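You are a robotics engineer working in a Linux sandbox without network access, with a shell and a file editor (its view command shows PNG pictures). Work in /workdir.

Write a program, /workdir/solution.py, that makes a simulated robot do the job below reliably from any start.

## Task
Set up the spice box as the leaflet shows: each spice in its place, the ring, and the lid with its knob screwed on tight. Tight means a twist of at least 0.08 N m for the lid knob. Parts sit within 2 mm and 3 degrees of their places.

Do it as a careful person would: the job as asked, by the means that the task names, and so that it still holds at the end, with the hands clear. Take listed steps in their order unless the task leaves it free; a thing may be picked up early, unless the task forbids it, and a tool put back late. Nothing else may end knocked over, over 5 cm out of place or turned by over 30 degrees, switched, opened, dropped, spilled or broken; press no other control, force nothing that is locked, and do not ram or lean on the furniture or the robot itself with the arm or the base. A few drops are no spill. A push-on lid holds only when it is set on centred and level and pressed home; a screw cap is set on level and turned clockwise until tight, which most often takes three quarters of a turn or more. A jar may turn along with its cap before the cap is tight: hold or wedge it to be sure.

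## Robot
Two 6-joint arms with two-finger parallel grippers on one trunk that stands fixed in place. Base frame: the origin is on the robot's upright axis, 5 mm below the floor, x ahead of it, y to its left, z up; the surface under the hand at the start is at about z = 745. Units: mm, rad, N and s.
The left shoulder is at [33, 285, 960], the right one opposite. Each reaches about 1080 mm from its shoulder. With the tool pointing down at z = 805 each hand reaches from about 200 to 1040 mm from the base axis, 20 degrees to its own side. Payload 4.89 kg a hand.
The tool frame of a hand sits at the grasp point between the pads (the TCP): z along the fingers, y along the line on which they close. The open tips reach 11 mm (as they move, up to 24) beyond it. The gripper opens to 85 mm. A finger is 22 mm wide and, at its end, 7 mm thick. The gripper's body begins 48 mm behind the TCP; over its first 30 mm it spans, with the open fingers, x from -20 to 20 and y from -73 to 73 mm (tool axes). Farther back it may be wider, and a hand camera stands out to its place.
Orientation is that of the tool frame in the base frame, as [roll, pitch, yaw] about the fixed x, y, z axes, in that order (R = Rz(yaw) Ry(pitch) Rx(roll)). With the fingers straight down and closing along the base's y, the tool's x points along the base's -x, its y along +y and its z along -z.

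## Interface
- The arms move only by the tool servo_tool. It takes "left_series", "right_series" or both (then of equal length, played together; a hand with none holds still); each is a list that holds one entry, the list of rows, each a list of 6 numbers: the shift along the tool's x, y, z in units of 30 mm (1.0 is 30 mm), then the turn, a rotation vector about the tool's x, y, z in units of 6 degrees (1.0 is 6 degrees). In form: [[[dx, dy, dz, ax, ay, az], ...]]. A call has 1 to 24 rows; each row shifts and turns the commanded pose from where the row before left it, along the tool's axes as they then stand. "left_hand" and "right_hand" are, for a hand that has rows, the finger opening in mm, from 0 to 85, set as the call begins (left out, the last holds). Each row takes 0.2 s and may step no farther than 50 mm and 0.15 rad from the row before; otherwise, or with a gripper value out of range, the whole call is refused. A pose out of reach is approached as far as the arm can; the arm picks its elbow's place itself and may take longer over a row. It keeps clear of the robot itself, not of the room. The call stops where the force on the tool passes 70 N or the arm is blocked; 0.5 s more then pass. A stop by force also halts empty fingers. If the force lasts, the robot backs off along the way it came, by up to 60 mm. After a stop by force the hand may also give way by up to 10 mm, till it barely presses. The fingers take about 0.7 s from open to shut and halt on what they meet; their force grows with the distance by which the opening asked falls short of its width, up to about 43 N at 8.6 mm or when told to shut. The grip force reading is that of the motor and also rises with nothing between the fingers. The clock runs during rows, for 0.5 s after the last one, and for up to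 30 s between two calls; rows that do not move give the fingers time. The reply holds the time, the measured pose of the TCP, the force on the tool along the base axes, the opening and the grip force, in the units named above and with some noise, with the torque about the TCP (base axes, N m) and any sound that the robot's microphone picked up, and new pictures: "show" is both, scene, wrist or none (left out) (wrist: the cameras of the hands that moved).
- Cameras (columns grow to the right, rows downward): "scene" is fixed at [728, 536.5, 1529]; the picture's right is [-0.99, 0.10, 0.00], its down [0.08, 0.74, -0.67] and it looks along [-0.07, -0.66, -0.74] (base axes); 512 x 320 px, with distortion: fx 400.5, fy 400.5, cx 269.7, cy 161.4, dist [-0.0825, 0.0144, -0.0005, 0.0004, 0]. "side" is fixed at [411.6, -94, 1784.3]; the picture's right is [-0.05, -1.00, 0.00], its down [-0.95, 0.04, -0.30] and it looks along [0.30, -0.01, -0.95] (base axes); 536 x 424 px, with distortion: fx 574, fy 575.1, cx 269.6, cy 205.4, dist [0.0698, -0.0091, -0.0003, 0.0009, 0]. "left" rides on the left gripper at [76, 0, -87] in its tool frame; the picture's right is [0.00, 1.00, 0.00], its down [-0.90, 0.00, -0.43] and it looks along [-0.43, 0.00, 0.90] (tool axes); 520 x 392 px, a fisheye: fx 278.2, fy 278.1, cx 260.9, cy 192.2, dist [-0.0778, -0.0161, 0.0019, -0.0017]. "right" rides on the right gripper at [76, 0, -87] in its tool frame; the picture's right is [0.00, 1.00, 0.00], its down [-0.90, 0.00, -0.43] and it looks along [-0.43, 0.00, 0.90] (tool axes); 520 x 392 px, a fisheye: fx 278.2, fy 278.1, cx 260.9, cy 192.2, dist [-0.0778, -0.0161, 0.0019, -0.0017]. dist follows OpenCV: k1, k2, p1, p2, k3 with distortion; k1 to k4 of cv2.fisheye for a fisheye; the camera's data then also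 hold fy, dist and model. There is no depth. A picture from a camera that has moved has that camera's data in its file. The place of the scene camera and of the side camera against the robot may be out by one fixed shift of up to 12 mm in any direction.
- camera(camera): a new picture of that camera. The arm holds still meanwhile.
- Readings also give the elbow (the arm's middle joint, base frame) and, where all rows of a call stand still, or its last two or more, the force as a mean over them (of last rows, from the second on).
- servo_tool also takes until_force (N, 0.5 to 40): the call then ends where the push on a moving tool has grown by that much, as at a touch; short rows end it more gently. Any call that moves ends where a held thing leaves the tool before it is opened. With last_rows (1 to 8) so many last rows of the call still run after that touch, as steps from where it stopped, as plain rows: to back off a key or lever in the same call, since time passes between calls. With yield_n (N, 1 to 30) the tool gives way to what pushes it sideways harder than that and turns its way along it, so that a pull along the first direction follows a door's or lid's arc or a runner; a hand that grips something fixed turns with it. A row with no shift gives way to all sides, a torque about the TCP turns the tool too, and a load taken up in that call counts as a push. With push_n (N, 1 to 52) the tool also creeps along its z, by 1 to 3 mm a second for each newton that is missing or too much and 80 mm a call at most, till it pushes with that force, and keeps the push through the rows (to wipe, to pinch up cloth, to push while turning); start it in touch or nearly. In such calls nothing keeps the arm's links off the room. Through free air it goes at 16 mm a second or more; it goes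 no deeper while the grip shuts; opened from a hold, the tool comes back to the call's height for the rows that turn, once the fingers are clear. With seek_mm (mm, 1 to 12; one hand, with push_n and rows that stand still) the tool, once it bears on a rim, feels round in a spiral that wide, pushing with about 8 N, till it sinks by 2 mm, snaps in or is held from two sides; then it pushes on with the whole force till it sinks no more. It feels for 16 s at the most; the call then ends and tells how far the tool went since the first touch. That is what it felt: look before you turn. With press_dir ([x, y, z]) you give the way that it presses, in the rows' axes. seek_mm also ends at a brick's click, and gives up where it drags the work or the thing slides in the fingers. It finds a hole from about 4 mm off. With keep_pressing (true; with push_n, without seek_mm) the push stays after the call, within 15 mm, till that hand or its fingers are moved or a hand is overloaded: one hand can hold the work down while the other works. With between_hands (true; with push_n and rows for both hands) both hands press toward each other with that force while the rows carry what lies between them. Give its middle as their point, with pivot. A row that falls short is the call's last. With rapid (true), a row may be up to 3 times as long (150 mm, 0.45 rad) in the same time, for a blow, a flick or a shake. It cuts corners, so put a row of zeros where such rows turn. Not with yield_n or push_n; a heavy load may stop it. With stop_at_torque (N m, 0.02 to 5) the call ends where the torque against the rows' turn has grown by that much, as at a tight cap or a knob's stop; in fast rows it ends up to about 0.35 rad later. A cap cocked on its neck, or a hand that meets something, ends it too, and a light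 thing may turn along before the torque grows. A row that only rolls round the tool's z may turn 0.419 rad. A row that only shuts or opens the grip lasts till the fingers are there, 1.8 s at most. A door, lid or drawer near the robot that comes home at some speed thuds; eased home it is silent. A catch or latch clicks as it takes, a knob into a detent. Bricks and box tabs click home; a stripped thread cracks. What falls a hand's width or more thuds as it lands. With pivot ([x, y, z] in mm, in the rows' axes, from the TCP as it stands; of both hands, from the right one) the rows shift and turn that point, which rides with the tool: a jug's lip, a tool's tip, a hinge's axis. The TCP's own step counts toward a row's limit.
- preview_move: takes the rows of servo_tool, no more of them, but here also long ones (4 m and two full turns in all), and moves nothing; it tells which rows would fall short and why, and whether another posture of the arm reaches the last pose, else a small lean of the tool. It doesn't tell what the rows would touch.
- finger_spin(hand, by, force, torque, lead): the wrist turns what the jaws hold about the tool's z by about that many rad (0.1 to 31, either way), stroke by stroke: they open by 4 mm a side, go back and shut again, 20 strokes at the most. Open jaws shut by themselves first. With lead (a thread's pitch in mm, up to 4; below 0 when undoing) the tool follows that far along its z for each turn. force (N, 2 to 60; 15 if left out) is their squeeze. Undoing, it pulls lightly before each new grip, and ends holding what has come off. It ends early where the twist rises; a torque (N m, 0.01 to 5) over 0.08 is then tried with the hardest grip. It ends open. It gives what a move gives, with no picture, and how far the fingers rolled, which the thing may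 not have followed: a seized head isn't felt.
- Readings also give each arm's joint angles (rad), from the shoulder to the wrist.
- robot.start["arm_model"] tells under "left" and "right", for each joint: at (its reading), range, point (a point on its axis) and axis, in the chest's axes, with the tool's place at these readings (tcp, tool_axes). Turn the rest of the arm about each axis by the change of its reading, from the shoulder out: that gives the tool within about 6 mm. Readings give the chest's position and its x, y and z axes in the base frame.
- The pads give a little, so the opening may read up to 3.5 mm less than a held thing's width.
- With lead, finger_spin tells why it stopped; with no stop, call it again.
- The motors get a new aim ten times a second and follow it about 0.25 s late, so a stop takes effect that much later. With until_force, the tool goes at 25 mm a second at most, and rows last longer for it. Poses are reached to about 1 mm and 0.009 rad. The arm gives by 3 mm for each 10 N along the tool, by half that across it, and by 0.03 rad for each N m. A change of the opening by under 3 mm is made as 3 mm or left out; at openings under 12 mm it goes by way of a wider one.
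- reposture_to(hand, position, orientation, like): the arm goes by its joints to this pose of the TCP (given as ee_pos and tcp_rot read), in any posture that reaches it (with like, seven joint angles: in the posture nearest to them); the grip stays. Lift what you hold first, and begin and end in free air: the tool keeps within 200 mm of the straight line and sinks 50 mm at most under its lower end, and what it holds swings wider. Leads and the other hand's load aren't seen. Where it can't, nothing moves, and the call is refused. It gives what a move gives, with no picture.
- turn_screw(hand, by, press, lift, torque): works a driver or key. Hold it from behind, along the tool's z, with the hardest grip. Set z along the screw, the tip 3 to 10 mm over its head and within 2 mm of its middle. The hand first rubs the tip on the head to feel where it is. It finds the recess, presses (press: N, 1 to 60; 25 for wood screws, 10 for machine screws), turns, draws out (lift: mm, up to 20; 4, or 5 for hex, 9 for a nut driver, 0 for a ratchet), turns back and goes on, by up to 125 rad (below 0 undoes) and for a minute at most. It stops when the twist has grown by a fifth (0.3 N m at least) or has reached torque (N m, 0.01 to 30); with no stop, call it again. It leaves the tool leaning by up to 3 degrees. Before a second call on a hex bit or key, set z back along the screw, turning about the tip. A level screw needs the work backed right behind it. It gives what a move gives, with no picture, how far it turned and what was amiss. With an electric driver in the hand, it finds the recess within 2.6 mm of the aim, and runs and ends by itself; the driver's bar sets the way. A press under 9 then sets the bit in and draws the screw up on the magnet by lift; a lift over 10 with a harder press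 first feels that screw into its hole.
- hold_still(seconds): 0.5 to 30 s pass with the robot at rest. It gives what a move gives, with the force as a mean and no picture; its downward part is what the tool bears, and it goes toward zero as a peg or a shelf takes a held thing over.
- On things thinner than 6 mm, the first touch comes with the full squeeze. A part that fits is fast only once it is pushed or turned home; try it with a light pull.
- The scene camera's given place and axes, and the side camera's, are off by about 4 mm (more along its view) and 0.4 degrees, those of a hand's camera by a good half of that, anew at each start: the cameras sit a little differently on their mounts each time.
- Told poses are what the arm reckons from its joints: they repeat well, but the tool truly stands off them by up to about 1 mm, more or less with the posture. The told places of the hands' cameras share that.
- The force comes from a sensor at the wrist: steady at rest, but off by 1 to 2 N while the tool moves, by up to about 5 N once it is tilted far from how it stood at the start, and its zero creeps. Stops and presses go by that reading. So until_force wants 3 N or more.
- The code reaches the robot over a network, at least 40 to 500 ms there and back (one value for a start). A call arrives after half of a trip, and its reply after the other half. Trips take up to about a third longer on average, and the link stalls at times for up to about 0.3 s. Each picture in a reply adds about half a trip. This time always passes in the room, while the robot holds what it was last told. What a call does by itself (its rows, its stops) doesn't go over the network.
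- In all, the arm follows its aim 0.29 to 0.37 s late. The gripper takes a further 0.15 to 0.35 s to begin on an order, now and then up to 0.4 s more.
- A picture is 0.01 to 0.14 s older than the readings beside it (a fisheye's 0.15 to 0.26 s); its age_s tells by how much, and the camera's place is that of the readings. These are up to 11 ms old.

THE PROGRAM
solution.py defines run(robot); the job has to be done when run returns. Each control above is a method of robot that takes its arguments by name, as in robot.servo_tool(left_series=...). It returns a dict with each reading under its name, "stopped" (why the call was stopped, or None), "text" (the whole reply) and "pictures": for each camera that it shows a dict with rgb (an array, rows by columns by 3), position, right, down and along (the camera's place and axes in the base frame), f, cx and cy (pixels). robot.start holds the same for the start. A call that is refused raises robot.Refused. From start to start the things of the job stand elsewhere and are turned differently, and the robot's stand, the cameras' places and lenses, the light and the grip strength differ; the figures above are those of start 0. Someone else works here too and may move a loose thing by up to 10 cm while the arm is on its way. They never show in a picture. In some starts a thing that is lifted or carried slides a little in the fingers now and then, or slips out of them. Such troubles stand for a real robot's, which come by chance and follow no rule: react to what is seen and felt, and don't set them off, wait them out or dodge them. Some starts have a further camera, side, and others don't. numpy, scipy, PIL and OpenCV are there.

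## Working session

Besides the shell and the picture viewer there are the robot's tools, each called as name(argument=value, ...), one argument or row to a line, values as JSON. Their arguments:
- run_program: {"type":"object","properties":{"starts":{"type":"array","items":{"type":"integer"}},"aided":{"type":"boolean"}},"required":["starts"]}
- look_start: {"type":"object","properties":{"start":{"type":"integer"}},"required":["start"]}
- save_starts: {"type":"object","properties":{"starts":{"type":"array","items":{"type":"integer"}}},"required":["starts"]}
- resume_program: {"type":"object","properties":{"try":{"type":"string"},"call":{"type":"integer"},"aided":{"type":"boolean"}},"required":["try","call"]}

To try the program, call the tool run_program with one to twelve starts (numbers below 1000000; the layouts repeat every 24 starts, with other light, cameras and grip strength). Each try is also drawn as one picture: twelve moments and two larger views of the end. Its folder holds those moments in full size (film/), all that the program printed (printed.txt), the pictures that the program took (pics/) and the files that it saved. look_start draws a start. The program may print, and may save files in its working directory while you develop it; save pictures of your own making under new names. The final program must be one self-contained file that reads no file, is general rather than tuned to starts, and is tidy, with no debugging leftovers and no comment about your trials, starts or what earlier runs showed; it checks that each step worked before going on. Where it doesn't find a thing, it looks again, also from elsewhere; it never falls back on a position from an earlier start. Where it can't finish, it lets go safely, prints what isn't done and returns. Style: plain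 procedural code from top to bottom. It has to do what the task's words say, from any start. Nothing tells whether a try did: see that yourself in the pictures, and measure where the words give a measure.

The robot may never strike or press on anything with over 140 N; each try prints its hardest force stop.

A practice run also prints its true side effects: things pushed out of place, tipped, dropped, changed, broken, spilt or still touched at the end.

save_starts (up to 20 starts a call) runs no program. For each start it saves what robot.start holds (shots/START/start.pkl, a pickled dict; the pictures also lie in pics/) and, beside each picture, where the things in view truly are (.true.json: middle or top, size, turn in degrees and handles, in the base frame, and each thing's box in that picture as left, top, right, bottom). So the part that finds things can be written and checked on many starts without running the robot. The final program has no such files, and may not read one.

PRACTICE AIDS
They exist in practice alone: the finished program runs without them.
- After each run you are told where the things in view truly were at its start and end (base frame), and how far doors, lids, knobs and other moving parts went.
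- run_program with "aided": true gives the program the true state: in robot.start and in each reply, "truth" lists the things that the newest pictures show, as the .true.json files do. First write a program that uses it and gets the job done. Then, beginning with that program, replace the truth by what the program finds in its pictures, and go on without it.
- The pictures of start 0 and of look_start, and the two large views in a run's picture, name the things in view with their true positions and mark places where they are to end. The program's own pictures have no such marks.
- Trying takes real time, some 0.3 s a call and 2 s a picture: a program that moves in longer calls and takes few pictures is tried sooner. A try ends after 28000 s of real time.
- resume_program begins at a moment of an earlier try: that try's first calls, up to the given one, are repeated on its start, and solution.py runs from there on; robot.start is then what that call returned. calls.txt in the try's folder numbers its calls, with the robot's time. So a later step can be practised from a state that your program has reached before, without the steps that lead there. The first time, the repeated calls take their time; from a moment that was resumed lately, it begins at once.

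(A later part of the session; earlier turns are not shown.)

View /workdir/dev/a.png

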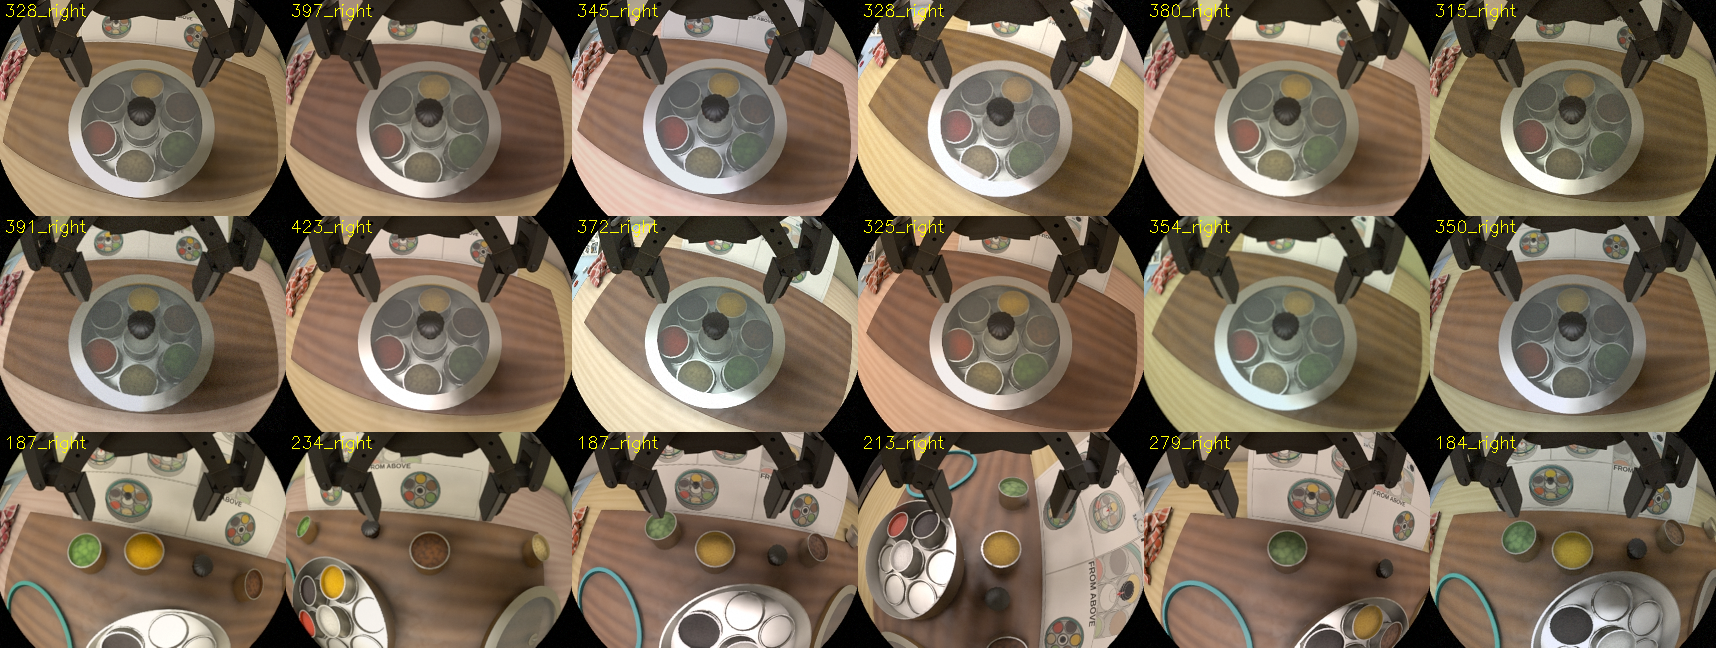

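```bash
cd /workdir && md5sum solution.py dev/main.py dev/main_v10.py && python3 -m py_compile solution.py && echo compiled && wc -l solution.py && ls -d */ && ls -t runs 2>/dev/null | head -15; grep -nE "open\(|pickle|truth|imwrite|imread|\.save\(" solution.py
```

```text
756b5f580b16b9054dd7c1f272596f07  solution.py
756b5f580b16b9054dd7c1f272596f07  dev/main.py
756b5f580b16b9054dd7c1f272596f07  dev/main_v10.py
compiled
1071 solution.py
__pycache__/
dev/
pics/
runs/
shots/
start0/
042_start143
042_start144
042_start138
042_start145
042_start140
042_start141
042_start148
042_start146
042_start142
042_start139
042_start147
042_start137
041_start76
040_start66
039_start67
```

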